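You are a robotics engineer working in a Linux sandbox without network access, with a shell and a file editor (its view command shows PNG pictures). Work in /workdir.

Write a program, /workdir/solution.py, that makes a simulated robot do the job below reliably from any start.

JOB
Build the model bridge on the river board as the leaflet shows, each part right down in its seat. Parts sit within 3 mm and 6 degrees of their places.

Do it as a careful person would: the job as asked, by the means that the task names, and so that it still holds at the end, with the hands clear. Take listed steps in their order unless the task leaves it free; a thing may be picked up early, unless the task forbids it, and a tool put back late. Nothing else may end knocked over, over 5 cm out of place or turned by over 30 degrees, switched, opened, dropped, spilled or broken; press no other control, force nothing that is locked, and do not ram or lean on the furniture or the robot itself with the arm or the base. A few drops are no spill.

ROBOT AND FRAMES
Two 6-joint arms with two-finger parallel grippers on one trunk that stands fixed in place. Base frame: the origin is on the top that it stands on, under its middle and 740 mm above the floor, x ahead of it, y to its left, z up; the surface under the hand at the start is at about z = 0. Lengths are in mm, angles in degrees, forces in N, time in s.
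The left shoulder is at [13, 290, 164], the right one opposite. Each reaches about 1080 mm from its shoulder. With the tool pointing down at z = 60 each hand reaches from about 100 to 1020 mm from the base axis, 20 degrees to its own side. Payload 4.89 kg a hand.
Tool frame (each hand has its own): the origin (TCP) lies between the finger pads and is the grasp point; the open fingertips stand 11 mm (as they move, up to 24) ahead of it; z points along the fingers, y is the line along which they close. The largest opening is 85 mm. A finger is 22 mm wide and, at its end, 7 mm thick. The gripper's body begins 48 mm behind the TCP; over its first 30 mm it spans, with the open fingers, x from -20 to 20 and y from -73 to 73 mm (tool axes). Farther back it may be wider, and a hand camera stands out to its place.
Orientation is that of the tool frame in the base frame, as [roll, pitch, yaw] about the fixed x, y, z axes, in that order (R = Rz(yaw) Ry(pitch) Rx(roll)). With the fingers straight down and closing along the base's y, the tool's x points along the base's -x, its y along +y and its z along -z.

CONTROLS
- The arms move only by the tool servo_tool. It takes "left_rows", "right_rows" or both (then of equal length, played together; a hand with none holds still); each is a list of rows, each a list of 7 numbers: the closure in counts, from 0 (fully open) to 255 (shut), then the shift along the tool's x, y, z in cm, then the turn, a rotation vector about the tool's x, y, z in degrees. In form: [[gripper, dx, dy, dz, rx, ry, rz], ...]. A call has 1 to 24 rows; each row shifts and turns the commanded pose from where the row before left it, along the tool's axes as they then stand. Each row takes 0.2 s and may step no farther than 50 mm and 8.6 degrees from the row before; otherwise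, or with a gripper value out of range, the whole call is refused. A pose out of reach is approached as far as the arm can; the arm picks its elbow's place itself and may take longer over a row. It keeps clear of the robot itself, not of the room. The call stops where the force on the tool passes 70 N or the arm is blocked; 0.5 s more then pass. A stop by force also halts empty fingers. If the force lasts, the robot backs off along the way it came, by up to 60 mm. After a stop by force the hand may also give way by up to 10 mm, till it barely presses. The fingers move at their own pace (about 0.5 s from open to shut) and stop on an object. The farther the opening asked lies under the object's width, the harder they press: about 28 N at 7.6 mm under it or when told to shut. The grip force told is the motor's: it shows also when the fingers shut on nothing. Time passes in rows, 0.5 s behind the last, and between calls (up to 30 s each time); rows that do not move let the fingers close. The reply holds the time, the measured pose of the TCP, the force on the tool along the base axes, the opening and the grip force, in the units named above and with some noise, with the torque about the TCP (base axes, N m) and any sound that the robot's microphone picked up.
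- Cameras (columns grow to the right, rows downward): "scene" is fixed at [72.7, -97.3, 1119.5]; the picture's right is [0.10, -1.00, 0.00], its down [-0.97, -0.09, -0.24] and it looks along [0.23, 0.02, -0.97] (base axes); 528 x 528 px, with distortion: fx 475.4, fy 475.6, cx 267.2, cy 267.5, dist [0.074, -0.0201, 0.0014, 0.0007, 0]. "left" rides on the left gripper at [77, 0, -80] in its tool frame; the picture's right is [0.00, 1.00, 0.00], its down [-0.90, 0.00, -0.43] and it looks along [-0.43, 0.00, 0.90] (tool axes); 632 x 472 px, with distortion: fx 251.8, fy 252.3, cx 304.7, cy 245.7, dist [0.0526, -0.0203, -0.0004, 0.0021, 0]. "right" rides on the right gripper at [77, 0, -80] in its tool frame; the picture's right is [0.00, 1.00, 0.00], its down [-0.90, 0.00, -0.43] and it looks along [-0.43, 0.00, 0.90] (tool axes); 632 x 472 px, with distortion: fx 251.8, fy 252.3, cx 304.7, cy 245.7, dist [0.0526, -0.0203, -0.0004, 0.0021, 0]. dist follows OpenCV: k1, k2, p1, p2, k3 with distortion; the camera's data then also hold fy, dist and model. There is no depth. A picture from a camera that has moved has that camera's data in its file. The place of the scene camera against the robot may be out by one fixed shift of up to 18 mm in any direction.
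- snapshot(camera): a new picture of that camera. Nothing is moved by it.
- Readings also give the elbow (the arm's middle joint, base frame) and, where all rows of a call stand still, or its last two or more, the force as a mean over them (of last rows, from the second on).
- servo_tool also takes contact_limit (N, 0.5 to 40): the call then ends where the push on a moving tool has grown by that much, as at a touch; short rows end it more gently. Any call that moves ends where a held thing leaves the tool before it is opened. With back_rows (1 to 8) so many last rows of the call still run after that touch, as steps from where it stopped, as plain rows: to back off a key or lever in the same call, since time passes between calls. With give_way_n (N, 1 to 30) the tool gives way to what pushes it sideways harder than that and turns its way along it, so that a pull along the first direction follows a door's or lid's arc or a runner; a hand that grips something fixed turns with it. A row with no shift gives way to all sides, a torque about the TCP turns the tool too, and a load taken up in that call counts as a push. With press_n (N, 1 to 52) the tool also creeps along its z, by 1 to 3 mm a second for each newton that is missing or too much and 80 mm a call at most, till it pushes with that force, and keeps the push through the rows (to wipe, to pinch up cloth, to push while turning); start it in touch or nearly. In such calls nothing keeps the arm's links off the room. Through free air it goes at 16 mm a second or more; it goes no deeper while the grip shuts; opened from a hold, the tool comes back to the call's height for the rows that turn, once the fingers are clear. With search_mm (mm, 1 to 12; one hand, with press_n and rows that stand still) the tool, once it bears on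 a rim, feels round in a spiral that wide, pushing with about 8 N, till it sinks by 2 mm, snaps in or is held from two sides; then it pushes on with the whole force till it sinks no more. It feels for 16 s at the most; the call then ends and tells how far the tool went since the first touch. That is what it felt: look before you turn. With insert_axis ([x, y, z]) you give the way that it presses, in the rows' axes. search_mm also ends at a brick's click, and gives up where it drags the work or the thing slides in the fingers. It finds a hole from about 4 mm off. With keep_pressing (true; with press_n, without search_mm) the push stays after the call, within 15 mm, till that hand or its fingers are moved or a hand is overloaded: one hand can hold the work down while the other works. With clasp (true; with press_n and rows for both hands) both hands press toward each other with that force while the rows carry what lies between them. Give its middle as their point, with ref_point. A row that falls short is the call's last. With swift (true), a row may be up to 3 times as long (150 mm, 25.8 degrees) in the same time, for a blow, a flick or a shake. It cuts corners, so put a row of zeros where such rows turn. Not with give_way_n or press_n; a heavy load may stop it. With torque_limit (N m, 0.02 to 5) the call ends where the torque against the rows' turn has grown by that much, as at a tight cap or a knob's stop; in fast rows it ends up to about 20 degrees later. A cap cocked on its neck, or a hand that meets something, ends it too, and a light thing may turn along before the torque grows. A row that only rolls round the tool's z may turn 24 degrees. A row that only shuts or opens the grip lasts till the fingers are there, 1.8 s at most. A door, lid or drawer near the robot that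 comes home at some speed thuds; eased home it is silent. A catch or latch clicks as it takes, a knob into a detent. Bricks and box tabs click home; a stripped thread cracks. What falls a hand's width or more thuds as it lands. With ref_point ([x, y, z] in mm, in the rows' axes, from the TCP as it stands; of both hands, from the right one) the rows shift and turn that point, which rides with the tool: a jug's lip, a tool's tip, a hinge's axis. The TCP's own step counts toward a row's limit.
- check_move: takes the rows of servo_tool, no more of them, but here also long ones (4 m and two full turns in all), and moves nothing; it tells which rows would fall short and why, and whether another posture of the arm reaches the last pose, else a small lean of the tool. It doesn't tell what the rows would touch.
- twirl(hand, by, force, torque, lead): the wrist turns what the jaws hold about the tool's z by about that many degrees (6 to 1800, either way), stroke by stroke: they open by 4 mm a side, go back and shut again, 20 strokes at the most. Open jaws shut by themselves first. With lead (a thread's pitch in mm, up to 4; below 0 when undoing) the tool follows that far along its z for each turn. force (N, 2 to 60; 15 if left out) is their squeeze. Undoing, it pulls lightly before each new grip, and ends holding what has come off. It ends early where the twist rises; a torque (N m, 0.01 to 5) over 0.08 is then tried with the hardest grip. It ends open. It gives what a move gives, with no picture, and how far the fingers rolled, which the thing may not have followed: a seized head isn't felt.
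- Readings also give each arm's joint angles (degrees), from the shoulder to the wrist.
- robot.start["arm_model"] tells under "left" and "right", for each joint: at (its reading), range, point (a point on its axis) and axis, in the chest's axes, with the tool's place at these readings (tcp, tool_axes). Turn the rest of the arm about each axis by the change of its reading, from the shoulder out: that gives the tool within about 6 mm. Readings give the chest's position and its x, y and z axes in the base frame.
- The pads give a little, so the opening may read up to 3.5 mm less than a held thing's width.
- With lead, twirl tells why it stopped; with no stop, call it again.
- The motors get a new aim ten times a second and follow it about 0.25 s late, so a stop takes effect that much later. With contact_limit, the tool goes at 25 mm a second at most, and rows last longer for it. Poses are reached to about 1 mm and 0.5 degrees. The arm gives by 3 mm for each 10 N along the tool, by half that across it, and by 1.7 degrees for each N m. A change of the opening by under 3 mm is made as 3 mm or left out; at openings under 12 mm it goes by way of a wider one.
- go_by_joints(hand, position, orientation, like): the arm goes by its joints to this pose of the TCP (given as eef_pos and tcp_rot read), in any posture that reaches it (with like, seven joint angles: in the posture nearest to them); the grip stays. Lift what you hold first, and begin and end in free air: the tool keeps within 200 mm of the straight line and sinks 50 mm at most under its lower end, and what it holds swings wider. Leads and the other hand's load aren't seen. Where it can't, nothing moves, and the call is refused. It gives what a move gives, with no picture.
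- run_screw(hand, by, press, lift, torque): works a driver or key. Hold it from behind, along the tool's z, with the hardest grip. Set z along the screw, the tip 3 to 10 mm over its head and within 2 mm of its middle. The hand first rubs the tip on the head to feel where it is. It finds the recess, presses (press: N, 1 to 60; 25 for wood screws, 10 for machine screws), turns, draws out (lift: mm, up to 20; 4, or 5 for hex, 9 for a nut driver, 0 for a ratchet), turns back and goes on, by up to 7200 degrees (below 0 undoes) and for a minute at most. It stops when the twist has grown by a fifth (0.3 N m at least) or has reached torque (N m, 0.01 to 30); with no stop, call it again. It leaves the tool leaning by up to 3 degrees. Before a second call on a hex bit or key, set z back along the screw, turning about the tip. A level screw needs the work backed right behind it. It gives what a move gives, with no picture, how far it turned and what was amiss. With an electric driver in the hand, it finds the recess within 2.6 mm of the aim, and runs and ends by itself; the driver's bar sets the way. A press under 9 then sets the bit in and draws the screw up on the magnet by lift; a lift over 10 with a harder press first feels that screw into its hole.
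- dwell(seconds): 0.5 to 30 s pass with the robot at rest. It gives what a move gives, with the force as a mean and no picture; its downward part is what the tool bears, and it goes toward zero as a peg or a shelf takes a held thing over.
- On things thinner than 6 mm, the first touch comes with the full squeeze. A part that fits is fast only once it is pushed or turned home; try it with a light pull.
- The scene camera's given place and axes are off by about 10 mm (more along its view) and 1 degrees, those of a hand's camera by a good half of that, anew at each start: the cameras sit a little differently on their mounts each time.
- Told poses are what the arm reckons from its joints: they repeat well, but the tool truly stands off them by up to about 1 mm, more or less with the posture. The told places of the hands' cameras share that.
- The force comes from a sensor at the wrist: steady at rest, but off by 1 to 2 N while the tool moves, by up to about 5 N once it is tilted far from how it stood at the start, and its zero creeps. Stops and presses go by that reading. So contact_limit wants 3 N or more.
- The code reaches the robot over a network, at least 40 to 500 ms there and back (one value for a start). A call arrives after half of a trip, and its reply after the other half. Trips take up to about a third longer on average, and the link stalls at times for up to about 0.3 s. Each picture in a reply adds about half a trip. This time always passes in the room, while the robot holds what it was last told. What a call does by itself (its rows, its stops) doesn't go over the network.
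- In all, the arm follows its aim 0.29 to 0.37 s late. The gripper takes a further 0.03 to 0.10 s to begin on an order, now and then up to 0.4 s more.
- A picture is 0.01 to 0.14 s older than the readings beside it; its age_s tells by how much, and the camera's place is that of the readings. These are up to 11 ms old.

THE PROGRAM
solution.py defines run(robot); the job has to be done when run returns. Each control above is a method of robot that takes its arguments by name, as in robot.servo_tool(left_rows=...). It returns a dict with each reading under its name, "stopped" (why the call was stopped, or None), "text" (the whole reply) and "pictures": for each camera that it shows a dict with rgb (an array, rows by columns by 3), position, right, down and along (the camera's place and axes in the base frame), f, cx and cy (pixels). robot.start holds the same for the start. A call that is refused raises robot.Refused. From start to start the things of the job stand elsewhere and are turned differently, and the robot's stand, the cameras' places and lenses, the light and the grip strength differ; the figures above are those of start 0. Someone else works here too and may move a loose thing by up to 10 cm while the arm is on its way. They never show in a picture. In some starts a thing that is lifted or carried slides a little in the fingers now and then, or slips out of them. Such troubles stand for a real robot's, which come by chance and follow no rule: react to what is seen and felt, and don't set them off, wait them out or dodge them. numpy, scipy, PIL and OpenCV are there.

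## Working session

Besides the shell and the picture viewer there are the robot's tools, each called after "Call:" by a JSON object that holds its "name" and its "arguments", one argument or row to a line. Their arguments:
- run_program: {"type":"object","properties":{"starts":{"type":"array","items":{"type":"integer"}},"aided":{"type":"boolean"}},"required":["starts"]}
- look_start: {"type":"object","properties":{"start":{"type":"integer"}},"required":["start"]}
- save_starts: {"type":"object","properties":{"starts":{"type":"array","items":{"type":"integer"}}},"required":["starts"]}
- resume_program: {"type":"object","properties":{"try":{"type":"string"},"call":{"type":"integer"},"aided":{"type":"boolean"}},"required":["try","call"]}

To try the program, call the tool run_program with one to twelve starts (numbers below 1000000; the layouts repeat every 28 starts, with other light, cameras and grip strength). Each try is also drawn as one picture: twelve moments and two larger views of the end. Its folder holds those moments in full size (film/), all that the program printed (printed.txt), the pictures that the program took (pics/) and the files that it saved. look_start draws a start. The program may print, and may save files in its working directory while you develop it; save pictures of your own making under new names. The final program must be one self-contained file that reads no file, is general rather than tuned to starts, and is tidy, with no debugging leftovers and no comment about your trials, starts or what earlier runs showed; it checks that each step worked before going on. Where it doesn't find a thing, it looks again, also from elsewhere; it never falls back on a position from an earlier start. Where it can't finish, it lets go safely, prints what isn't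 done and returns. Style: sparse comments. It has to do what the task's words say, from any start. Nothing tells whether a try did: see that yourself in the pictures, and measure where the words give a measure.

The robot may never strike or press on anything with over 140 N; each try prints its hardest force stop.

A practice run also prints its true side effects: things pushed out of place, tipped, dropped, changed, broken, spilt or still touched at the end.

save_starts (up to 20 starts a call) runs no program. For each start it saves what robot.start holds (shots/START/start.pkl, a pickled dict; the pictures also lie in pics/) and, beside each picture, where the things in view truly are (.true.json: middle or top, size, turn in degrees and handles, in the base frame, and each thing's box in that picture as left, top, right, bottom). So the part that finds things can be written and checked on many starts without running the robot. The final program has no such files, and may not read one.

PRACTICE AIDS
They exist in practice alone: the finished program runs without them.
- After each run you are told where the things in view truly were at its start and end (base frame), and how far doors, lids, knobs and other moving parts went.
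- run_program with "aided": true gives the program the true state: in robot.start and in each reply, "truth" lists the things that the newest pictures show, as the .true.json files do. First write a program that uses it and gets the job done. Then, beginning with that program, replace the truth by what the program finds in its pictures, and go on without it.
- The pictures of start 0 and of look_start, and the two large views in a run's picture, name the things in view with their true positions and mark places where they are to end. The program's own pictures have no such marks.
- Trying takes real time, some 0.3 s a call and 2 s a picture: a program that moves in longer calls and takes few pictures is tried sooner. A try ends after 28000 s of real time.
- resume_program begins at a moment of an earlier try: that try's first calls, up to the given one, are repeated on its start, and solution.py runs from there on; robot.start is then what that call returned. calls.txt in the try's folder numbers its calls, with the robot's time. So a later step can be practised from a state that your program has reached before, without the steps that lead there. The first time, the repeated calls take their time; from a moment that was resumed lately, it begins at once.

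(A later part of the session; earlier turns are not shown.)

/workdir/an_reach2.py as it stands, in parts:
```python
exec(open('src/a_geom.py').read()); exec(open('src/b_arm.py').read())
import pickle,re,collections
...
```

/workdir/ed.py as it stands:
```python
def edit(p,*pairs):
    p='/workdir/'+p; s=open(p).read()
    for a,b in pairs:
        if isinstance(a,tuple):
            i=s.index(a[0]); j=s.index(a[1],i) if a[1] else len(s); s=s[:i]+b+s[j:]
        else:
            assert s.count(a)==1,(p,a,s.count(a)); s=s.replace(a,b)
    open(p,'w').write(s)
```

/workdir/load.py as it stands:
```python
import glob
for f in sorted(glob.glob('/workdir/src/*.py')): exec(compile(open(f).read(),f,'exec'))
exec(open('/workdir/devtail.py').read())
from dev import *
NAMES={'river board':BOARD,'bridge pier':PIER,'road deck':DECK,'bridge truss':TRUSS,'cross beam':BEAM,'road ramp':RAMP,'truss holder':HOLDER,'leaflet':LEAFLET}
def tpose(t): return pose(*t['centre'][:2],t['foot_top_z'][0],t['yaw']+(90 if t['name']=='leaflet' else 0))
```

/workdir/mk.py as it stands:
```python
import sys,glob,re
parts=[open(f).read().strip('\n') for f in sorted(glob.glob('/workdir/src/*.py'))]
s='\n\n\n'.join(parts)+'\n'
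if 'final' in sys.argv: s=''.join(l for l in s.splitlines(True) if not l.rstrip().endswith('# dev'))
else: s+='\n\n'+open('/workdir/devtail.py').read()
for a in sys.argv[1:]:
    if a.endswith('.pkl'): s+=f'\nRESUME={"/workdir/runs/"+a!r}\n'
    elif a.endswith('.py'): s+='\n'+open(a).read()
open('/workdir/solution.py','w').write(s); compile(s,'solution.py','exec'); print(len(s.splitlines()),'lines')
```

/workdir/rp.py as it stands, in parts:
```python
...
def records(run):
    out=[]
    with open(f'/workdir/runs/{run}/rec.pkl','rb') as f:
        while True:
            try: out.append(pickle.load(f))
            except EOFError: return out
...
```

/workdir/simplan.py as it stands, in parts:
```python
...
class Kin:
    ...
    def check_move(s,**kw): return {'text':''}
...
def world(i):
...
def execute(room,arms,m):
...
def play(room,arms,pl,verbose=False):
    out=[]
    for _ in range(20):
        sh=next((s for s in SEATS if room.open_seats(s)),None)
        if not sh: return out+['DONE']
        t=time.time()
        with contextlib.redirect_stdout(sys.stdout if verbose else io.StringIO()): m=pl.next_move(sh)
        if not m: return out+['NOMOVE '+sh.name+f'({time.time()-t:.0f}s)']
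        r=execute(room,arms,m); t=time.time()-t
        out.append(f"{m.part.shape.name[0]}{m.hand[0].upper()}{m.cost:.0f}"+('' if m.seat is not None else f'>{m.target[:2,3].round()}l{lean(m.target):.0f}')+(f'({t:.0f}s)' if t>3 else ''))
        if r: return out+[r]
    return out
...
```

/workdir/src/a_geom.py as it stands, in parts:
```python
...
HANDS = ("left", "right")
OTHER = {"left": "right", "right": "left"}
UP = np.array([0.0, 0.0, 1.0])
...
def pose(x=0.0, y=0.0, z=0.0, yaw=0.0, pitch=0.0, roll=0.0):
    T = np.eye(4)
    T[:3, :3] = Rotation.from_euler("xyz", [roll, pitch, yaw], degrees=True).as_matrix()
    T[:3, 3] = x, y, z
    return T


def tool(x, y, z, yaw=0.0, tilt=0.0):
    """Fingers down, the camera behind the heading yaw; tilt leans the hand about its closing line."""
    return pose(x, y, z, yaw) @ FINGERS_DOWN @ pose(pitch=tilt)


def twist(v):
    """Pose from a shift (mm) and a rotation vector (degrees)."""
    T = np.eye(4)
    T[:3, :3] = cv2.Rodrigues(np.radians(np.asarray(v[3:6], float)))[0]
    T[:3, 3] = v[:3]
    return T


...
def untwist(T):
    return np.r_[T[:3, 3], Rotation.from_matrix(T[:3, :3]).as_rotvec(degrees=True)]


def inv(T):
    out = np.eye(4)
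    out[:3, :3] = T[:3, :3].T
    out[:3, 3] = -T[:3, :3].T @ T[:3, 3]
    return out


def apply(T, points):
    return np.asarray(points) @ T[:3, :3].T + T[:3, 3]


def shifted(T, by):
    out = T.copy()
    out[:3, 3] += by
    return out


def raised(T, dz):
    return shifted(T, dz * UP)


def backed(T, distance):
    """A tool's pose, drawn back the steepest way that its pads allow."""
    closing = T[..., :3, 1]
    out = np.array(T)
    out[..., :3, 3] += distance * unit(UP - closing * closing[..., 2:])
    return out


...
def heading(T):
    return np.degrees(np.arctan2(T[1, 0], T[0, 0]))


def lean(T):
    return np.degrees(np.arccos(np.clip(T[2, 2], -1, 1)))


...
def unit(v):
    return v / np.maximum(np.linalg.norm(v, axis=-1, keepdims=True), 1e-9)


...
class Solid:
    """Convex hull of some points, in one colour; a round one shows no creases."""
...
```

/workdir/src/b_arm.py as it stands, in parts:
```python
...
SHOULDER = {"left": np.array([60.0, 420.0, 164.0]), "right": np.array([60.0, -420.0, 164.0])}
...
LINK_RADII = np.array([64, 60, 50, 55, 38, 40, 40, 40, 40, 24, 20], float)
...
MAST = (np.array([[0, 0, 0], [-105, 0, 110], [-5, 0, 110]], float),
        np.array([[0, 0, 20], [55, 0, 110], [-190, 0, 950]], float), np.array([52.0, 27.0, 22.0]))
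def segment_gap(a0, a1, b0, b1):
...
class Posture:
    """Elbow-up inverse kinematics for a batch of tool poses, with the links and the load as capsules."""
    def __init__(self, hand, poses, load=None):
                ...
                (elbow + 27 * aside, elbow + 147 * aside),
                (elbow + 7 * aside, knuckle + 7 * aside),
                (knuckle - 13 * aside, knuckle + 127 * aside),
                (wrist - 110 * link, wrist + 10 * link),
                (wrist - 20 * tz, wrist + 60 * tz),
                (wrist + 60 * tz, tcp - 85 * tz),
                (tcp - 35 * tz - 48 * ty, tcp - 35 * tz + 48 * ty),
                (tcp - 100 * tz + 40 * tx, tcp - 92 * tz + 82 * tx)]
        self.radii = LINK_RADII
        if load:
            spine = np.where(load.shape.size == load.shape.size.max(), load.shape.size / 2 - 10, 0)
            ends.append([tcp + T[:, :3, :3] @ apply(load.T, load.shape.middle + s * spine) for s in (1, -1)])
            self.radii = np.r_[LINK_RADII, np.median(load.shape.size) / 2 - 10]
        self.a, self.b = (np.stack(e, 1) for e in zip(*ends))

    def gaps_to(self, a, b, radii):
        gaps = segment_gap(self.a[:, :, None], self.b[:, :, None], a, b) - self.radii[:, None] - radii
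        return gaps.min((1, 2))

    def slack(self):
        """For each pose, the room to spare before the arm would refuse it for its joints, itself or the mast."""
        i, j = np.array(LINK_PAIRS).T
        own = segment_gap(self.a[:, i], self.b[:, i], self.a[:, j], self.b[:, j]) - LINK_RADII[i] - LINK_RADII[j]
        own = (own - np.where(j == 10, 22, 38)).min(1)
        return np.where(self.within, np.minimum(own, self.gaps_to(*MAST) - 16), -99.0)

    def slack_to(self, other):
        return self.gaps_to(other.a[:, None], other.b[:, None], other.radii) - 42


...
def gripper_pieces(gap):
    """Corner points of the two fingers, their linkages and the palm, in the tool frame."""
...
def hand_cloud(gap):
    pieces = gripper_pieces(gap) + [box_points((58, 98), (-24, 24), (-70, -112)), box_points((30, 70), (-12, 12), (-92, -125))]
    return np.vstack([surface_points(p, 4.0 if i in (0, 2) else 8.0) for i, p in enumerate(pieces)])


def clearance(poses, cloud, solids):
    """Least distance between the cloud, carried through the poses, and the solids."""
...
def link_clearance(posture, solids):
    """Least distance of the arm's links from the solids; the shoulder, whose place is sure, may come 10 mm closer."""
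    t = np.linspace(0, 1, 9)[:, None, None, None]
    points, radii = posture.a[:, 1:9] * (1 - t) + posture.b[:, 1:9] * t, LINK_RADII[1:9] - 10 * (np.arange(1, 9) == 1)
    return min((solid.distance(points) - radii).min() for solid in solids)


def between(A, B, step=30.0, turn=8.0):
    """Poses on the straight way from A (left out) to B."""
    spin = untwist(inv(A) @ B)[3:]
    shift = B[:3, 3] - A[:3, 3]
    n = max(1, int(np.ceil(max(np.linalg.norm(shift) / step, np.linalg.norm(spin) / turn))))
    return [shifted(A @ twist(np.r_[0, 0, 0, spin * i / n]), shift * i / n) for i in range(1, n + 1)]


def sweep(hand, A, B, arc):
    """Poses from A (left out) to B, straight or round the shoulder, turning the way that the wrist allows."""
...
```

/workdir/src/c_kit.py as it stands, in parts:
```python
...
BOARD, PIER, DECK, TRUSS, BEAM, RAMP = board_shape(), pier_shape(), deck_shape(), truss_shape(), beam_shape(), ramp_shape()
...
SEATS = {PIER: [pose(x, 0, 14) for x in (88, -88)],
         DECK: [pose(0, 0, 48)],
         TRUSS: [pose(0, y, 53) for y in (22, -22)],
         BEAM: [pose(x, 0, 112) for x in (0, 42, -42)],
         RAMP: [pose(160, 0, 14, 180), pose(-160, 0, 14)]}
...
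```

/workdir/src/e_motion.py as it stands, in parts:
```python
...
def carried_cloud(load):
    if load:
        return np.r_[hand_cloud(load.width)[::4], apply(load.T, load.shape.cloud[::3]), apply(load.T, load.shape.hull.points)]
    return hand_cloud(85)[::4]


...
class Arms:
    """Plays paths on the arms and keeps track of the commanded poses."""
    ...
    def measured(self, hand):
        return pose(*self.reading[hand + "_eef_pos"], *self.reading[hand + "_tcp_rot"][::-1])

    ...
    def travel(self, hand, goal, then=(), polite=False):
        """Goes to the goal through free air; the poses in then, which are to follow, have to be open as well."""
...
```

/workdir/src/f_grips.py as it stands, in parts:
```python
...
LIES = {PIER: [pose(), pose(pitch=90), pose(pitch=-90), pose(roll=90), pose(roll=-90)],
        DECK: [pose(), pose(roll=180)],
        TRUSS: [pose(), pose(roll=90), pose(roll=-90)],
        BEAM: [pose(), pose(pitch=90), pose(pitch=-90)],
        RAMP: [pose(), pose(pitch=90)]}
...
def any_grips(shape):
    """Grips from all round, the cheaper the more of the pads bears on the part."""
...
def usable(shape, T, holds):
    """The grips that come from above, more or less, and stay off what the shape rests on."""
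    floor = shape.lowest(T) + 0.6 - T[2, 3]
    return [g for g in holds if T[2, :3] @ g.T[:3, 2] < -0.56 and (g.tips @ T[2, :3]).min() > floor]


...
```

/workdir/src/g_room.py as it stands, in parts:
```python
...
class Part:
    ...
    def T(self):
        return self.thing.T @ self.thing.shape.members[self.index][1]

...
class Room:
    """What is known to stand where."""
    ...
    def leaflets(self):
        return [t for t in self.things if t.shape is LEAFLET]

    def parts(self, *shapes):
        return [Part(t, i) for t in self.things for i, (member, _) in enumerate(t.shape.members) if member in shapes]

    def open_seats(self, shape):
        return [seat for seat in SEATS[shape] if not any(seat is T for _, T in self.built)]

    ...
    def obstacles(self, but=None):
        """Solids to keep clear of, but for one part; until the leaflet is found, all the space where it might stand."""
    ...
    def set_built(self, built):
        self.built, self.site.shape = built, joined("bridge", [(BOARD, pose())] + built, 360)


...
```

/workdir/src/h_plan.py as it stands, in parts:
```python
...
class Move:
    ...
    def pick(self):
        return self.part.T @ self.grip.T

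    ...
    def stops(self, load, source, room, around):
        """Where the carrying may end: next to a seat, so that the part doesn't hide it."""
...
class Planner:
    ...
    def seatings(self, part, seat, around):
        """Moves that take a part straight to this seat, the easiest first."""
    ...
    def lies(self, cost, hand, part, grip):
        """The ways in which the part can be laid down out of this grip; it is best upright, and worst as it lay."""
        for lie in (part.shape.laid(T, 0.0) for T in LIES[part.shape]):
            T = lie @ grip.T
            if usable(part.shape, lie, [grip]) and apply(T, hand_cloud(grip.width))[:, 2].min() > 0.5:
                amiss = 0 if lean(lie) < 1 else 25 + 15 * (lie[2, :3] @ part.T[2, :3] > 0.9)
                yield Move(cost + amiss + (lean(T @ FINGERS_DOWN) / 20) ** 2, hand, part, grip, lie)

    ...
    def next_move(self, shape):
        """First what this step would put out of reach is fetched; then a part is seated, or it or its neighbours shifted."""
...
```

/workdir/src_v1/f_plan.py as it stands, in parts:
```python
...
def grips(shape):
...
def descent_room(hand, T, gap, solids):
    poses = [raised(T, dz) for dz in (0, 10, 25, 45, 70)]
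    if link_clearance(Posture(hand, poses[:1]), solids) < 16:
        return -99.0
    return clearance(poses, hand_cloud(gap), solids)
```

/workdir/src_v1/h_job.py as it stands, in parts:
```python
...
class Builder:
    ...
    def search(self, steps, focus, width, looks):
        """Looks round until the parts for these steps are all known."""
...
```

```bash
cd /workdir && export OMP_NUM_THREADS=1 OPENBLAS_NUM_THREADS=1; sed -i 's/for _ in range(20):/for _ in range(16):/' simplan.py; python simplan.py v 2 4 22 15 7 | cut -c1-150 | grep -v 'True True'; python simplan.py v 5 | cut -c1-150 | head -30
```

```text
  take ramp left 1.01 [ 0.  0. -1.] [0. 0. 1.]
  take ramp left 1.01 [ 0.  0. -1.] [0. 0. 1.]
  take ramp left 3.01 [ 0.3 -0.2 -0.9] [0. 0. 1.]
  take ramp left 3.01 [ 0.3 -0.2 -0.9] [0. 0. 1.]
  take ramp left 3.02 [-0.3  0.2 -0.9] [0. 0. 1.]
  take ramp left 3.02 [-0.3  0.2 -0.9] [0. 0. 1.]
  take ramp left 5.51 [ 0.4 -0.3 -0.9] [0. 0. 1.]
  take ramp left 5.51 [ 0.4 -0.3 -0.9] [0. 0. 1.]
2  pL1 pL2 dL2 tL1 tL2 bR2 bR2 bR2 rR2 NOMOVE ramp(12s) 18s rows 345
  take deck right 1.77 [-0.2  0.  -1. ] [0. 0. 1.]
  take deck right 1.77 [-0.2  0.  -1. ] [0. 0. 1.]
  take deck left 2.98 [-0.3  0.  -1. ] [0. 0. 1.]
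4  pL2 pL2 dL6>[320. 320.]l0 dL2 tR2 tR2 bR2 bL2 bR2 rR1 rL2 DONE 7s rows 532
  take pier right 1.12 [ 0.  0. -1.] [0. 0. 1.]
  take pier right 1.12 [ 0.  0. -1.] [0. 0. 1.]
  take pier right 1.56 [ 0.  0. -1.] [0. 0. 1.]
  take pier right 1.56 [ 0.  0. -1.] [0. 0. 1.]
  take pier right 2.67 [-0.3  0.  -1. ] [0. 0. 1.]
  take ramp left 1.16 [ 0.  0. -1.] [0. 0. 1.]
  take ramp left 1.16 [ 0.  0. -1.] [0. 0. 1.]
22  pL1 pR6>[320. 320.]l0(9s) pL2 dL2 tL1 tL2 bR2 bL2 bR2 rR2 rL4>[360. -80.]l0 rL2 DONE 16s rows 600
  take pier right 0.97 [ 0.  0. -1.] [0. 0. 1.]
  take pier right 0.97 [ 0.  0. -1.] [0. 0. 1.]
  take pier right 1.41 [-0. -0. -1.] [0. 0. 1.]
  take pier right 1.41 [-0. -0. -1.] [0. 0. 1.]
15  pL1 pR4>[ 80. 160.]l0(4s) pR2 dL2 tL1 tL2 bR2 bR2 bR2 rR2 rR3 DONE 8s rows 503
  take ramp left 1.16 [ 0.  0. -1.] [0. 0. 1.]
  take ramp left 1.16 [ 0.  0. -1.] [0. 0. 1.]
  take ramp left 2.91 [-0.1 -0.3 -1. ] [0. 0. 1.]
  take ramp left 2.91 [-0.1 -0.3 -1. ] [0. 0. 1.]
  take ramp right 11.83 [-0.2 -0.7 -0.7] [0. 0. 1.]
7  pL1 pR2 dL4 tL2 tL2 bR2 bR2 bR4 rR2 rR19>[ 200. -320.]l0(8s) rL2 DONE 13s rows 548
  chart pier left 1.87 True True 39
  chart pier left 9.15 True True 36
  chart deck right 3.15 True True 0
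  chart deck right 3.15 True True 0
  chart deck right 4.71 True True 0
  chart deck right 4.71 True True 0
  take deck right 1.21 [ 0.  0. -1.] [0. 0. 1.]
  chart deck right 4.56 True True 0
  chart deck right 4.56 True True 0
  take deck right 1.21 [ 0.  0. -1.] [0. 0. 1.]
  chart deck right 4.56 True True 0
  chart deck right 4.56 True True 0
  take deck right 3.20 [-0.3  0.2 -0.9] [0. 0. 1.]
  chart deck right 7.46 True True 0
  chart deck right 7.55 True True 0
  take deck right 3.20 [-0.3  0.2 -0.9] [0. 0. 1.]
  chart deck right 7.55 True True 0
  chart deck right 7.55 True True 0
  take deck left 3.58 [-0.2  0.2 -1. ] [0. 0. 1.]
  chart deck left 6.77 True True 38
  chart deck left 1.99 True True 39
  chart truss left 1.27 True True 38
  chart truss left 1.52 False False False
  chart truss left 1.52 False False False
  chart truss right 1.84 False False False
  chart truss right 1.84 False False False
  take truss left 0.63 [ 0.  0. -1.] [0. 0. 1.]
  chart truss left 3.23 True True 38
  chart truss left 1.65 False False False
  chart truss right 2.57 False False False
```

```bash
cd /workdir && export OMP_NUM_THREADS=1 OPENBLAS_NUM_THREADS=1; python - <<'EOF'
from ed import edit
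edit('src/b_arm.py',
('''before the arm would refuse it for its joints, itself or the mast."""''','''before the arm would refuse it for its joints, itself, the mast or the other arm's foot."""'''),
('''        return np.where(self.within, np.minimum(own, self.gaps_to(*MAST) - 16), -99.0)''',
'''        foot = SHOULDER[OTHER[self.hand]]
        fixed = np.minimum(self.gaps_to(*MAST) - 16, self.gaps_to(foot * [1, 1, 0], foot + 20 * UP, LINK_RADII[0]) - 42)
        return np.where(self.within, np.minimum(own, fixed), -99.0)'''),
('        self.radii = LINK_RADII\n','        self.hand, self.radii = hand, LINK_RADII\n'))
EOF
cat > dbg.py <<'EOF'
exec(open('/workdir/simplan.py').read().split("if __name__")[0])
def upto(i,n):
    room,arms,pl=world(i)
    for k in range(n):
        sh=next((s for s in SEATS if room.open_seats(s)),None)
        with contextlib.redirect_stdout(io.StringIO()): m=pl.next_move(sh)
        execute(room,arms,m)
    return room,arms,pl
EOF
cat > t0.py <<'EOF'
exec(open('/workdir/dbg.py').read())
room,arms,pl=upto(5,4)
print([ (s.name,T[:3,3]) for s,T in room.built])
part=room.parts(TRUSS)[0]; around=room.obstacles(part)
for m in itertools.islice(pl.seatings(part,room.open_seats(TRUSS)[0],around),2):
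    load=m.load(); lifted=raised(m.pick(),24); st=list(m.stops(load,lifted,room,around)); print(m.hand,m.cost,len(st))
    goal=m.target@inv(load.T); above=raised(goal,44); cloud=carried_cloud(load)
    for side in (55,-55,0):
        aside=shifted(above,side*goal[:3,1]); print(side,clearance(between(above,aside,10),cloud,around),clearance(aside,cloud,around),Posture(m.hand,aside,load).slack(),Posture(m.hand,aside).slack())
EOF
python t0.py; python simplan.py 1 2 4 7 14 15 17 18 22
```

```text
[('pier', array([-88.,   0.,  14.])), ('pier', array([88.,  0., 14.])), ('deck', array([ 0.,  0., 48.]))]
left 1.3666647550590758 4
55 25.623236075203522 25.623236075203522 [45.64] [45.64]
-55 34.980000000000004 35.00580000000001 [-13.24] [45.36]
0 34.980000000000004 34.980000000000004 [39.27] [45.64]
left 1.3666647550590758 4
55 34.980000000000004 35.00580000000001 [-13.24] [45.36]
-55 25.623236075203522 25.623236075203522 [45.64] [45.64]
0 34.980000000000004 34.980000000000004 [39.27] [45.64]
1  pL1 pR2 dL2 tL1 tL1 bR2 bR2 bL5 rR2 NOMOVE ramp(0s) 6s rows 516
2  pL1 pL2 dL2 tL1 tL2 bR2 bR2 bR2 rR2 rL14>[ 320. -120.]l0 rL2 DONE 4s rows 503
4  pL2 pL2 dL5 tR2 tR2 bR2 bL2 bR2 rR1 rL2 DONE 4s rows 501
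7  pL1 pR2 dL4 tL2 tL2 bR2 bR2 bR4 rR2 rL16>[400. -40.]l0 rL2 DONE 6s rows 549
14  pL2 pR3 dL2 tL2 tL2 bR2 bR2 bL2 rR2 rR10>[ 120. -160.]l0(4s) rR2 DONE 8s rows 604
15  pL1 pR4 dL2 tL1 tL2 bR2 bR2 bR2 rR2 rL3 DONE 4s rows 486
17  pL1 pL2 dL2 tL1 tL2 bR2 bR2 bR2 rL7>[ 120. -160.]l0 rR1 rL14>[ 120. -200.]l0 rL2 DONE 6s rows 601
18  pL2 pL2 dL2 tL2 tL2 bL2 bR2 bL3 rR1 rR20>[160.  80.]l0 rL1 NOREACHFalse 5s rows 447
22  pL1 pR6>[320. 320.]l0 pL2 dL2 tL1 tL2 bR2 bL2 bR2 rR2 rL5>[360. -80.]l0 rL2 DONE 8s rows 590
```

```bash
cd /workdir && export OMP_NUM_THREADS=1 OPENBLAS_NUM_THREADS=1; python - <<'EOF'
from ed import edit
edit('src/b_arm.py',
(('''            spine = np.where(load''','''        self.a, self.b = (np.stack'''),
'''            order, half = np.argsort(load.shape.size), np.diag(load.shape.size - load.shape.size.min()) / 2
            for side in (half[order[1]], -half[order[1]]):
                ends.append([tcp + T[:, :3, :3] @ apply(load.T, load.shape.middle + side + s * half[order[2]]) for s in (1, -1)])
            self.radii = np.r_[LINK_RADII, [load.shape.size.min() / 2] * 2]
'''))
EOF
cat > t0.py <<'EOF'
exec(open('/workdir/dbg.py').read())
room,arms,pl=upto(1,9)
part=room.parts(RAMP)[0]; around=room.obstacles(part); print(part.T[:3,3],heading(part.T))
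holds=usable(RAMP,part.T,grips(RAMP)+any_grips(RAMP))
for h in HANDS:
    tools=part.T@np.array([g.T for g in holds])
    P=Posture(h,tools); sl=np.min([Posture(h,backed(tools,d)).slack() for d in (-2,30,60,110)],0); s0=P.slack()
    for i in np.argsort(-sl)[:5]: print(h,sl[i],s0[i],tools[i][:3,2],tools[i][:3,0],P.pan[i].round(),P.bend[i].round(),descent_room(h,tools[i],64,around))
EOF
python t0.py; python simplan.py 5 21 13 26
```

```text
[ 176. -337.    0.] -48.00000000000001
left -9.59464580177766 -9.59464580177766 [-0.17  0.19 -0.97] [ 0.65 -0.72 -0.26] -68.0 40.0 28.585557493861412
left -9.59464580177766 -9.59464580177766 [-0.17  0.19 -0.97] [-0.65  0.72  0.26] -68.0 40.0 28.585557493861412
left -9.99965718980701 -9.99965718980701 [-0.17  0.19 -0.97] [ 0.65 -0.72 -0.26] -68.0 40.0 26.170742928138733
left -9.99965718980701 -9.99965718980701 [-0.17  0.19 -0.97] [-0.65  0.72  0.26] -68.0 40.0 26.170742928138733
left -10.32213435969716 -10.32213435969716 [-0.17  0.19 -0.97] [ 0.65 -0.72 -0.26] -68.0 41.0 24.2388912755606
right -17.952584724510913 -14.092532244401596 [-0.47  0.53 -0.71] [-0.47  0.53  0.71] -46.0 150.0 17.789686545070097
right -19.781446754377427 -15.685082680827946 [-0.47  0.53 -0.71] [-0.47  0.53  0.71] -46.0 150.0 16.02191959210373
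right -20.542627376363583 -17.01435812695466 [-0.47  0.53 -0.71] [-0.47  0.53  0.71] -46.0 150.0 20.61811366981629
right -21.224082380584818 -16.928294100049186 [-0.47  0.53 -0.71] [-0.47  0.53  0.71] -46.0 151.0 14.607706029730636
right -22.419736880758336 -18.66411533769437 [-0.47  0.53 -0.71] [-0.47  0.53  0.71] -46.0 151.0 18.85034671684992
5 {'beam': 2} pL2 pL9 dL7>[280. 360.]l0(4s) dL2 tL1 tL2 bR2 bL2 NOMOVE beam(0s) 10s rows 427
21 {'beam': 2} pL1 pR5 dL9 tR4 tR7 bR2 bR2 NOMOVE beam(0s) 3s rows 387
13  pL2 pR4 dL5 rR31>[ 400. -520.]l0(4s) NOREACHFalse 6s rows 173
26  pR2 pR5 dL3 rR27>[ 120. -680.]l0(10s) rR44>[ 240. -680.]l90(37s) bR5>[ 360. -640.]l0(11s) bR4>[ 400. -680.]l0(4s) rR42>[ 240. -680.]l90(11s) rR42>[ 240. -680.]l90(24s) rR42>[ 240. -680.]l90(24s) rR42>[ 240. -680.]l90(23s) rR42>[ 240. -680.]l90(25s) rR42>[ 240. -680.]l90(25s) rR42>[ 240. -680.]l90(25s) rR42>[ 240. -680.]l90(25s) rR42>[ 240. -680.]l90(25s) 269s rows 592
```

```bash
cd /workdir && cat t_reach.py | head -60; python - <<'EOF'
import pickle,glob,collections,re
exec(open('/workdir/rp.py').read())
c=collections.Counter()
for run in ('012_start6','012_start13','012_start5','012_start4','012_start9'):
    for r in records(run):
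        if r[0]=='check_move' and isinstance(r[2],dict) and 'fall short' in r[2]['text']: c[r[2]['text'][:400]]+=1
for k,v in c.most_common(6): print(v,k)
EOF
ls runs/003_start0 runs/004_start0
```

```text
import pickle,re
def leg(A,B,g=0):
    return [g,*map(float,untwist(inv(A)@B)*[.1,.1,.1,1,1,1])]
def cur(r,h):
    a=r[h+'_tcp_rot']; return pose(*r[h+'_eef_pos'],a[2],a[1],a[0])
def run(robot):
    rng=np.random.default_rng(0); r=robot.start
    A=cur(r,'left'); p=Posture('left',A); print(p.pan,p.lift,p.bend,p.roll)
    p=Posture('right',cur(r,'right')); print(p.pan,p.lift,p.bend,p.roll)
    log=[]
    for k in range(260):
        h='left'; A=cur(r,h)
        th=rng.uniform(-80,30); z=rng.choice([20,50,80,130,200]); yaw=th+rng.uniform(-140,140); tilt=rng.choice([0,0,0,-30,-15,15,30])
        u=np.array([np.cos(np.radians(th)),np.sin(np.radians(th))])
        if k<200:
            S=tool(*(SHOULDER[h][:2]+400*u),z,yaw,tilt); B=tool(*(SHOULDER[h][:2]+120*u),z,yaw,tilt)
        else:
            th=rng.uniform(0,2*np.pi); c=np.array([rng.uniform(-100,60),0]); S=tool(c[0]+rng.uniform(0,100),200,z,rng.uniform(-200,30),tilt); B=S.copy(); B[:2,3]=c
        y0=heading(S@FINGERS_DOWN) if k>=200 else yaw
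        if k>=200 and y0>60: y0-=360
        M=tool(400,150,300,y0/2); M2=raised(S,100)
        rows=[leg(A,M),leg(M,M2),leg(M2,S)]
        n=20; pts=[shifted(S,(B[:3,3]-S[:3,3])*i/n) for i in range(n+1)]
        rows+=[leg(a,b) for a,b in zip(pts,pts[1:])]
        try: t=robot.check_move(left_rows=rows)['text']
        except robot.Refused as e: t='refused '+str(e)
        log.append((pts,t))
        if k%40==0: print(t)
    pickle.dump(log,open('log.pkl','wb'))
runs/003_start0:
calls.txt
film
film.png
log.pkl
pics
printed.txt
solution.py

runs/004_start0:
calls.txt
film
film.png
log.pkl
pics
printed.txt
solution.py
```

```bash
cd /workdir && cat > t_pair.py <<'EOF'
def run(robot):
    rng=np.random.default_rng(0); room=Room(); arms=Arms(robot,room); log=[]
    def leg(A,B,g=0): return [g,*map(float,untwist(inv(A)@B)*[.1,.1,.1,1,1,1])]
    def probe(S,B,tag,g=0):
        A=arms.aim['left']; way=sweep('left',A,raised(S,max(0,300-S[2,3])),False); way=[A,way[len(way)//2],way[-1],S]
        pts=[shifted(S,(B-S)[:3,3]*i/20) for i in range(21)]
        rows=[leg(a,b,g) for a,b in zip(way,way[1:])]+[leg(a,b,g) for a,b in zip(pts,pts[1:])]
        try: t=robot.check_move(left_rows=rows)['text']
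        except robot.Refused as e: t='refused '+str(e)
        log.append((tag,arms.measured('right'),pts,t))
    def edge(S,B):
        pts=np.array([shifted(S,(B-S)[:3,3]*i/100) for i in range(101)]); P=Posture('left',pts)
        s=P.slack_to(Posture('right',arms.measured('right'))); own=P.within
        k=np.flatnonzero(s<15)
        if len(k) and k[0]>0 and own[:k[0]+20].all() and P.slack()[0]>5:
            d=unit((B-S)[:3,3]); return pts[k[0]],shifted(pts[k[0]],d*90)
    for rest in (tool(440,-520,380,-15),tool(160,-800,380,-75)):
        print(arms.travel('right',rest)); n=0
        while n<45:
            th=np.radians(rng.uniform(10,80)); u=np.array([np.cos(th),np.sin(th)]); z=rng.choice([20,40,70]); yaw=rng.uniform(-200,60); tilt=rng.choice([0,0,-15,15,30])
            e=edge(tool(*(SHOULDER['right'][:2]+380*u),z,yaw,tilt),tool(*(SHOULDER['right'][:2]+60*u),z,yaw,tilt))
            if e: probe(*e,'foot'); n+=1
    for G in (tool(380,-30,280,90,45),tool(380,-30,280,0,0)@pose(roll=-50),tool(380,-60,280,0,0)):
        arms.travel('left',tool(400,350,380,0)); print(arms.travel('right',G),G[:3,2]); n=0
        while n<40:
            T=tool(0,0,0,rng.uniform(-170,60))@twist(np.r_[0,0,0,rng.normal(0,35,2),0]); T[:3,3]=G[:3,3]+rng.normal(0,20,3)
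            if T[1,2]>0.1: continue
            d=unit(T[:3,2]+[0,-0.7,0]); e=edge(shifted(T,-250*d),shifted(T,40*d))
            if e: probe(*e,'hand'); n+=1
    pickle.dump(log,open('log.pkl','wb'))
EOF
python mk.py t_pair.py
```

```text
2154 lines
```

Call:
{"name": "run_program", "arguments": {
  "starts": [0]
}}

```text
start 0: the program ran to its end; ended at 56 s after 226 calls; force stops 0; side effects: none; picture: runs/013_start0/film.png
truly, at the start (base frame, mm): river board middle [198.0, 80.0, 10.0], turned 75.0 degrees; bridge pier middle [454.0, 220.0, 23.0], turned -143.0 degrees; road ramp middle [203.0, -286.0, 24.0], turned 10.0 degrees; bridge pier middle [461.0, 317.0, 23.0], turned -171.0 degrees; road ramp middle [366.0, -448.0, 24.0], turned 16.0 degrees; road deck middle [290.0, 425.0, 7.0], turned -31.0 degrees; bridge truss middle [410.0, -4.0, 48.0], turned -113.0 degrees; bridge truss middle [451.0, -21.0, 48.0], turned -113.0 degrees; cross beam middle [445.0, 116.0, 10.0], turned -127.0 degrees; cross beam middle [450.0, -378.0, 10.0], turned -112.0 degrees; cross beam middle [488.0, -232.0, 10.0], turned -99.0 degrees; leaflet middle [615.0, 6.0, 133.0], turned -89.0 degrees; truss holder middle [430.0, -13.0, 13.0], turned -113.0 degrees
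truly, at the end (base frame, mm): river board middle [198.0, 80.0, 10.0], turned 75.0 degrees; bridge pier middle [454.0, 220.0, 23.0], turned -143.0 degrees; road ramp middle [203.0, -286.0, 24.0], turned 10.0 degrees; bridge pier middle [461.0, 317.0, 23.0], turned -171.0 degrees; road ramp middle [366.0, -448.0, 24.0], turned 16.0 degrees; road deck middle [290.0, 425.0, 7.0], turned -31.0 degrees; bridge truss middle [410.0, -4.0, 48.0], turned -113.0 degrees; bridge truss middle [451.0, -21.0, 48.0], turned -113.0 degrees; cross beam middle [445.0, 116.0, 10.0], turned -127.0 degrees; cross beam middle [450.0, -378.0, 10.0], turned -112.0 degrees; cross beam middle [488.0, -232.0, 10.0], turned -99.0 degrees; truss holder middle [430.0, -13.0, 13.0], turned -113.0 degrees; leaflet middle [615.0, 6.0, 133.0], turned -89.0 degrees; antler piece middle [315.0, 549.0, 56.0], turned -90.0 degrees
True
True
True [-1.57009246e-16 -7.07106781e-01 -7.07106781e-01]
True [ 0.          0.76604444 -0.64278761]
True [ 0.  0. -1.]
```

```bash
cd /workdir && cat > t0.py <<'EOF'
exec(open('/workdir/rp.py').read())
import re,collections
log=pickle.load(open('runs/013_start0/log.pkl','rb'))
print(log[0][3]); print(log[100][3]); 
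out=[]
for tag,R,pts,t in log:
    m=re.search(r'[Rr]ows? (\d+)',t)
    if 'fall short' not in t or not m: out.append((tag,'none',t[:40])); continue
    k=int(m.group(1))-3
    if k<1: out.append((tag,'early',k)); continue
    T=shifted(pts[k],(pts[k-1]-pts[k])[:3,3]/2); A,B=Posture('left',T),Posture('right',R)
    g=segment_gap(A.a[0][:,None],A.b[0][:,None],B.a[0],B.b[0])-LINK_RADII[:,None]-LINK_RADII
    i,j=np.unravel_index(g.argmin(),g.shape)
    cl=np.min([clearance(inv(R)@T,hand_cloud(85),[Solid(p) for p in gripper_pieces(85)])])
    out.append((tag,(int(i),int(j)),round(g.min()),round(cl),A.slack()[0].round(),re.sub(r'[\d.]+','#',t[m.end():m.end()+90])))
for o in sorted(out,key=str): print(*o)
EOF
python t0.py | cut -c1-330 | awk 'NR<3{print;next}{print substr($0,1,32)}' | paste -sd'|' | fold -w 3000
```

```text
left hand would fall short: row 12, 13, 14, 15, 16, 17, 18, 19, 20, 21, 22, 23 (row 12: the arm would meet the other arm; short by 7.0 mm and 0.0 degrees; no clear posture reaches the last pose from here)|every row is in reach|foot early -1|foot early -1|foot early -1|foot early -1|foot early -1|foot early -1|foot early -1|foot early -1|foot early -1|foot early -1|foot early -1|foot early -1|foot early -1|foot early -1|foot early -1|foot early -1|foot early -1|foot early -1|foot early -1|foot early -1|foot early -1|foot early -1|foot early -1|foot early -1|foot early -1|foot early -1|foot early -1|foot early -1|foot early -1|foot early -1|foot early -1|foot early -1|foot early -1|foot early -1|foot early -1|foot early -1|foot early -1|foot early -1|foot early -1|foot early -1|foot early -1|foot early -1|foot early -1|foot early -1|foot early -1|foot early -1|foot early -1|foot early 0|foot (10, 1) -1 40 46.0 , #, #, |foot (10, 1) -3 40 40.0 , #, #, |foot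 (10, 1) -4 40 39.0 , #, #, |foot (10, 1) -5 40 44.0 , #, #, |foot (10, 1) 10 40 -31.0 , #, #,|foot (10, 1) 18 40 40.0 , #, #, |foot (10, 1) 19 40 39.0 , #, #, |foot (10, 1) 3 40 44.0 , #, #, #|foot (10, 1) 30 40 25.0 , #, #, |foot (10, 1) 4 40 39.0 , #, #, #|foot (10, 1) 4 40 43.0 , #, #, #|foot (10, 1) 7 40 46.0 , #, #, #|foot (10, 1) 8 40 46.0 , #, #, #|foot (6, 2) 13 40 43.0 , #, #, #|foot (6, 2) 15 40 44.0 , #, #, #|foot (6, 2) 24 40 40.0 , #, #, #|foot (6, 2) 29 40 46.0 , #, #, #|foot (7, 1) 16 40 37.0 , #, #, #|foot (7, 2) 17 40 36.0 , #, #, #|foot (8, 1) 13 40 43.0 , #, #, #|foot (8, 1) 13 40 46.0 , #, #, #|foot (8, 1) 13 40 46.0 , #, #, #|foot (8, 1) 14 40 43.0 , #, #, #|foot (8, 1) 14 40 46.0 , #, #, #|foot (8, 1) 16 40 46.0 , #, #, #|foot (8, 1) 17 40 44.0 , #, #, #|foot (8, 1) 17 40 46.0 , #, #, #|foot (8, 1) 18 40 43.0 , #, #, #|foot (8, 1) 19 40 43.0 , #, #, #|foot (8, 1) 20 40 46.0 , #, #, #|foot (8, 1) 21 40 46.0 , #, #, #|foot (8, 1) 23 40 46.0 , #, #, #|foot (8, 1) 30 40 44.0 , #, #, #|foot (8, 1) 33 40 46.0 , #, #, #|foot (8, 1) 37 40 45.0 , #, #, #|foot (8, 1) 8 40 43.0 , #, #, #,|foot (9, 1) 18 40 46.0 , #, #, #|foot (9, 1) 19 40 46.0 , #, #, #|foot (9, 1) 20 40 46.0 , #, #, #|foot (9, 1) 20 40 46.0 , #, #, #|foot (9, 1) 35 40 46.0 , #, #, #|foot (9, 1) 9 40 43.0 , #, #, #,|hand early -1|hand early -2|hand early -2|hand early -2|hand early -2|hand early -2|hand early -2|hand early -2|hand none every row is in reach|hand none every row is in reach|hand none every row is in reach|hand none every row is in reach|hand none every row is in reach|hand none every row is in reach|hand none every row is in reach|hand none every row is in reach|hand none every row is in reach|hand none every row is in reach|hand none every row is in reach|hand none every row is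 in reach|hand none every row is in reach|hand none every row is in reach|hand none every row is in reach|hand none every row is in reach|hand none every row is in reach|hand none every row is in reach|hand none every row is in re
ach|hand none every row is in reach|hand none every row is in reach|hand none every row is in reach|hand none every row is in reach|hand none every row is in reach|hand none every row is in reach|hand none every row is in reach|hand none every row is in reach|hand none every row is in reach|hand none every row is in reach|hand none every row is in reach|hand none every row is in reach|hand none every row is in reach|hand none every row is in reach|hand none every row is in reach|hand none every row is in reach|hand none every row is in reach|hand none every row is in reach|hand none every row is in reach|hand none every row is in reach|hand none every row is in reach|hand none every row is in reach|hand none every row is in reach|hand none every row is in reach|hand none every row is in reach|hand none every row is in reach|hand none every row is in reach|hand none every row is in reach|hand none every row is in reach|hand none every row is in reach|hand none every row is in reach|hand none every row is in reach|hand none every row is in reach|hand none every row is in reach|hand none every row is in reach|hand none every row is in reach|hand none every row is in reach|hand none every row is in reach|hand none every row is in reach|hand none every row is in reach|hand none every row is in reach|hand none every row is in reach|hand none every row is in reach|hand none every row is in reach|hand none every row is in reach|hand none every row is in reach|hand none every row is in reach|hand none every row is in reach|hand none every row is in reach|hand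 none every row is in reach|hand none every row is in reach|hand none every row is in reach|hand none every row is in reach|hand none every row is in reach|hand none every row is in reach|hand none every row is in reach|hand none every row is in reach|hand none every row is in reach|hand none every row is in reach|hand none every row is in reach|hand none every row is in reach|hand none every row is in reach|hand none every row is in reach|hand none every row is in reach|hand none every row is in reach|hand none every row is in reach|hand none every row is in reach|hand none every row is in reach|hand none every row is in reach|hand none every row is in reach|hand none every row is in reach|hand none every row is in reach|hand none every row is in reach|hand none every row is in reach|hand none every row is in reach|hand none every row is in reach|hand none every row is in reach|hand none every row is in reach|hand none every row is in reach|hand none every row is in reach|hand none every row is in reach|hand none every row is in reach|hand none every row is in reach|hand none every row is in reach|hand none every row is in reach|hand none every row is in reach|hand none every row is in reach|hand (10, 5) 21 36 41.0 , #, #, |hand (10, 6) -11 30 37.0  (row #|hand (8, 6) 10 16 45.0 , # (row |hand (9, 6) -6 40 35.0 , # (row |hand (9, 6) 18 40 42.0 , #, #, #|hand (9, 7) 40 40 45.0 , #, #, #
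```

```bash
cd /workdir && export OMP_NUM_THREADS=1 OPENBLAS_NUM_THREADS=1; python - <<'EOF'
from ed import edit
edit('src/b_arm.py',('LINK_RADII[0]) - 42)','LINK_RADII[0]) - 20)'),('other.radii) - 42','other.radii) - 26'))
EOF
cat > t0.py <<'EOF'
exec(open('/workdir/dbg.py').read())
for lay in (13,26):
  room,arms,pl=world(lay); print(room.site.T[:3,3],heading(room.site.T))
  room.things=room.leaflets(); room.set_built([(s,T) for s in (PIER,DECK,TRUSS,BEAM) for T in SEATS[s]]); around=room.obstacles()
  for seat in SEATS[RAMP]:
    target=room.site.T@seat; print('seat',target[:3,3])
    holds=grips(RAMP)
    for h in HANDS:
        tools=target@np.array([g.T for g in holds])
        P=Posture(h,tools); sl=np.min([Posture(h,backed(tools,d)).slack() for d in (-2,30,60,110)],0); s0=P.slack()
        lk=np.array([link_clearance(Posture(h,T),around) for T in tools]); dr=np.array([clearance([backed(T,d) for d in (3,12,25,45,70)],hand_cloud(52),around) for T in tools])
        for i in np.argsort(-np.minimum(np.minimum(sl,lk-16),dr*4))[:4]: print('  ',h,'slack',sl[i].round(),s0[i].round(),'link',lk[i].round(),'room',dr[i].round(),tools[i][:3,2],tools[i][:3,0],'pan',P.pan[i].round(),'bend',P.bend[i].round(),'roll',P.roll[i].round(),P.lift[i].round())
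EOF
python t0.py
```

```text
[ 238. -382.    0.] -85.0
seat [ 251.94 -541.39   14.  ]
   left slack 19.0 19.0 link 9.0 room 10.0 [ 0.03 -0.34 -0.94] [ 0.08 -0.94  0.34] pan -69.0 bend 35.0 roll 165.0 67.0
   left slack 22.0 22.0 link 1.0 room 5.0 [ 0.03 -0.34 -0.94] [ 0.08 -0.94  0.34] pan -69.0 bend 40.0 roll 165.0 65.0
   left slack 22.0 22.0 link 1.0 room -5.0 [ 0.03 -0.34 -0.94] [-0.08  0.94 -0.34] pan -69.0 bend 40.0 roll -15.0 65.0
   left slack 19.0 19.0 link 9.0 room -5.0 [ 0.03 -0.34 -0.94] [-0.08  0.94 -0.34] pan -69.0 bend 35.0 roll -15.0 67.0
   right slack -15.0 -14.0 link -18.0 room 10.0 [ 0.  0. -1.] [ 0.09 -1.    0.  ] pan -67.0 bend 160.0 roll 162.0 -37.0
   right slack 18.0 20.0 link -18.0 room 10.0 [-0.02  0.17 -0.98] [ 0.09 -0.98 -0.17] pan -71.0 bend 155.0 roll 166.0 -30.0
   right slack 43.0 45.0 link -18.0 room 10.0 [-0.03  0.34 -0.94] [ 0.08 -0.94 -0.34] pan -73.0 bend 151.0 roll 169.0 -21.0
   right slack -15.0 -14.0 link -18.0 room -1.0 [ 0.  0. -1.] [-0.09  1.    0.  ] pan -67.0 bend 160.0 roll -18.0 -37.0
seat [ 224.06 -222.61   14.  ]
   left slack 39.0 39.0 link 54.0 room 10.0 [ 0.06 -0.64 -0.77] [-0.07  0.76 -0.64] pan -58.0 bend 118.0 roll -21.0 33.0
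   left slack 39.0 39.0 link 54.0 room 10.0 [ 0.06 -0.64 -0.77] [ 0.07 -0.76  0.64] pan -58.0 bend 118.0 roll 159.0 33.0
   left slack 39.0 39.0 link 53.0 room 10.0 [ 0.06 -0.64 -0.77] [-0.07  0.76 -0.64] pan -59.0 bend 116.0 roll -21.0 34.0
   left slack 39.0 39.0 link 53.0 room 10.0 [ 0.06 -0.64 -0.77] [ 0.07 -0.76  0.64] pan -59.0 bend 116.0 roll 159.0 34.0
   right slack 37.0 37.0 link 51.0 room 10.0 [ 0.04 -0.5  -0.87] [-0.08  0.86 -0.5 ] pan 41.0 bend 143.0 roll -130.0 -4.0
   right slack 37.0 37.0 link 51.0 room 10.0 [ 0.04 -0.5  -0.87] [ 0.08 -0.86  0.5 ] pan 41.0 bend 143.0 roll 50.0 -4.0
   right slack 33.0 33.0 link 54.0 room 10.0 [ 0.06 -0.64 -0.77] [-0.07  0.76 -0.64] pan 46.0 bend 139.0 roll -138.0 3.0
   right slack 33.0 33.0 link 53.0 room 10.0 [ 0.06 -0.64 -0.77] [-0.07  0.76 -0.64] pan 44.0 bend 140.0 roll -137.0 1.0
[ 245. -381.    0.] -89.00000000000001
seat [ 247.79 -540.98   14.  ]
   left slack 20.0 20.0 link 9.0 room 10.0 [ 0.01 -0.34 -0.94] [ 0.02 -0.94  0.34] pan -69.0 bend 35.0 roll 161.0 67.0
   left slack 24.0 24.0 link 1.0 room 5.0 [ 0.01 -0.34 -0.94] [ 0.02 -0.94  0.34] pan -69.0 bend 40.0 roll 161.0 65.0
   left slack 24.0 24.0 link 1.0 room -5.0 [ 0.01 -0.34 -0.94] [-0.02  0.94 -0.34] pan -69.0 bend 40.0 roll -19.0 65.0
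   left slack 20.0 20.0 link 9.0 room -5.0 [ 0.01 -0.34 -0.94] [-0.02  0.94 -0.34] pan -69.0 bend 35.0 roll -19.0 67.0
   right slack -18.0 -16.0 link -18.0 room 10.0 [ 0.  0. -1.] [ 0.02 -1.    0.  ] pan -68.0 bend 160.0 roll 159.0 -38.0
   right slack 14.0 16.0 link -18.0 room 10.0 [-0.    0.17 -0.98] [ 0.02 -0.98 -0.17] pan -72.0 bend 156.0 roll 164.0 -31.0
   right slack 38.0 45.0 link -18.0 room 10.0 [-0.01  0.5  -0.87] [ 0.02 -0.87 -0.5 ] pan -77.0 bend 147.0 roll 170.0 -14.0
   right slack 35.0 45.0 link -18.0 room 10.0 [-0.01  0.34 -0.94] [ 0.02 -0.94 -0.34] pan -75.0 bend 152.0 roll 167.0 -23.0
seat [ 242.21 -221.02   14.  ]
   left slack 39.0 39.0 link 54.0 room 10.0 [ 0.01 -0.64 -0.77] [-0.01  0.77 -0.64] pan -55.0 bend 118.0 roll -27.0 33.0
   left slack 39.0 39.0 link 54.0 room 10.0 [ 0.01 -0.64 -0.77] [ 0.01 -0.77  0.64] pan -55.0 bend 118.0 roll 153.0 33.0
   left slack 39.0 39.0 link 53.0 room 10.0 [ 0.01 -0.64 -0.77] [-0.01  0.77 -0.64] pan -56.0 bend 116.0 roll -27.0 34.0
   left slack 39.0 39.0 link 53.0 room 10.0 [ 0.01 -0.64 -0.77] [ 0.01 -0.77  0.64] pan -56.0 bend 116.0 roll 153.0 34.0
   right slack 38.0 38.0 link 51.0 room 10.0 [ 0.01 -0.5  -0.87] [-0.02  0.87 -0.5 ] pan 38.0 bend 141.0 roll -131.0 -2.0
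   right slack 38.0 38.0 link 51.0 room 10.0 [ 0.01 -0.5  -0.87] [ 0.02 -0.87  0.5 ] pan 38.0 bend 141.0 roll 49.0 -2.0
   right slack 34.0 34.0 link 54.0 room 10.0 [ 0.01 -0.64 -0.77] [-0.01  0.77 -0.64] pan 43.0 bend 136.0 roll -139.0 5.0
   right slack 33.0 33.0 link 53.0 room 10.0 [ 0.01 -0.64 -0.77] [-0.01  0.77 -0.64] pan 41.0 bend 138.0 roll -138.0 3.0
```

```bash
cd /workdir && export OMP_NUM_THREADS=1 OPENBLAS_NUM_THREADS=1; python - <<'EOF'
from ed import edit
edit('src/b_arm.py',('the shoulder, whose place is sure, may come 10 mm closer','shoulder and hand, whose places are sure, may come 10 mm closer'),
('10 * (np.arange(1, 9) == 1)','[10, 0, 0, 0, 0, 0, 0, 10]'))
edit('src/h_plan.py',('for T in LIES[part.shape]):','for T in LIES[part.shape][:1 if lean(part.T) < 20 else None]):'))
EOF
(timeout 550 python simplan.py $(seq 0 2 27) > v/a.txt 2>&1 &) ; timeout 550 python simplan.py $(seq 1 2 27) > v/b.txt 2>&1; sleep 15; cat v/a.txt v/b.txt
```

```text
0  pL2 pL2 dL2 tL2 tL2 bL2 bR2 bR2 rL2 rR3 DONE 5s rows 435
2  pL1 pL2 dL2 tL1 tL2 bR2 bR2 bR2 rR2 rL7 DONE 3s rows 430
4  pL2 pL2 dL6>[320. 320.]l0(4s) dL2 tR2 tR2 bR2 bL2 bR2 rR1 rL2 DONE 7s rows 535
6  pL1 pL2 dR4>[320. 320.]l0 dL1 tR2 tR2 bR2 bR2 bR2 rR2 rR2 DONE 5s rows 602
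8  pL2 pR2 dL2 tL1 tL2 bL2 bR2 bR2 rR2 rL2 DONE 3s rows 508
10  pL1 pL2 dL2 tR1 tR3 bR2 bR2 bL2 rR1 rR2 DONE 4s rows 500
12  pL2 pR2 dL2 tR2 tR2 bL2 bR2 bR2 rR1 rL2 DONE 4s rows 529
14  pL2 pR2 dL2 tL2 tL2 bR2 bR2 bL2 rR3 rL5 DONE 4s rows 585
16  pL1 pR2 dL2 tL1 tL2 bR2 bR2 bL2 rL2 rL2 DONE 4s rows 487
18  pL2 pL2 dL2 tL2 tL2 bL2 bR2 bL3 rR1 rR20>[160.  80.]l0 rL1 DONE 3s rows 495
20 {'pier': 1, 'ramp': 1} pL1 NOMOVE pier(0s) 0s rows 37
22  pL1 pR3 dL2 tL1 tL2 bR2 bL2 bR2 rL2 rL4 DONE 4s rows 500
24  pL1 pL2 dL4 tR2 tR2 bR2 bR2 bL4 rL2 rL3 DONE 4s rows 543
26  pR2 pR5 dL2 rR6>[240. -80.]l0 rR6>[360. -80.]l0 bR4>[ 360. -600.]l0(10s) bR4>[ 400. -640.]l0 tR1 tL3 bR2 bR6 bR10 rR1 rR6>[240. -80.]l0 rR6>[240. -80.]l0 rR6>[240. -80.]l0 23s rows 897
1  pL1 pR2 dL2 tL1 tL1 bR2 bR2 bL5 rR2 rL8>[ 200. -200.]l0 rR2 DONE 7s rows 641
3  pR2 pR4 dL2 tL1 tL2 bR2 bR2 bR2 rR2 rR3 DONE 3s rows 490
5 {'beam': 2} pL2 pL9 dL7>[280. 360.]l0(5s) dL2 tL1 tL2 bR2 bL2 NOMOVE beam(0s) 9s rows 427
7  pL1 pR2 dL4 tL2 tL2 bR2 bR2 bR2 rR2 rL6 DONE 4s rows 494
9  pL1 pL2 dL2 tL2 tL2 bR2 bR2 bL2 rR2 rR6(5s) DONE 8s rows 476
11  pL2 pR2 dL2 tR1 tR1 bR2 bR2 bR3 rL2 rR2 DONE 5s rows 626
13  pL2 pR4 dL2 rR6>[ 320. -120.]l0 rR6>[160. -80.]l0 bR4>[ 360. -560.]l0(3s) bR8>[ 120. -680.]l0(42s) tR2 tL5 bR2 bR13>[ 360. -520.]l0(14s) bR6 NOMOVE beam(17s) 85s rows 771
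15  pL1 pR2 dL2 tL1 tL2 bR2 bR2 bR2 rR2 rL2 DONE 4s rows 469
17  pL1 pL2 dL2 tL1 tL2 bR2 bR2 bR2 rL2 rL4 DONE 4s rows 468
19  pL1 pR2 dL5 tL2 tL2 bR2 bR2 bR2 rR2 rL2 DONE 3s rows 494
21 {'beam': 2} pL1 pR4 dL9 tR4 tR7 bR2 bR2 NOMOVE beam(0s) 3s rows 384
23  pL2 pL2 dL2 tL1 tL1 bR2 bL2 bR2 rR2 rL3(5s) NOREACHFalse 9s rows 588
25 {'pier': 1} pR2 NOMOVE pier(0s) 0s rows 68
27 {'beam': 2} pL1 pL2 dL2 tL2 tL2 bR2 bR2 NOMOVE beam(0s) 3s rows 388
```

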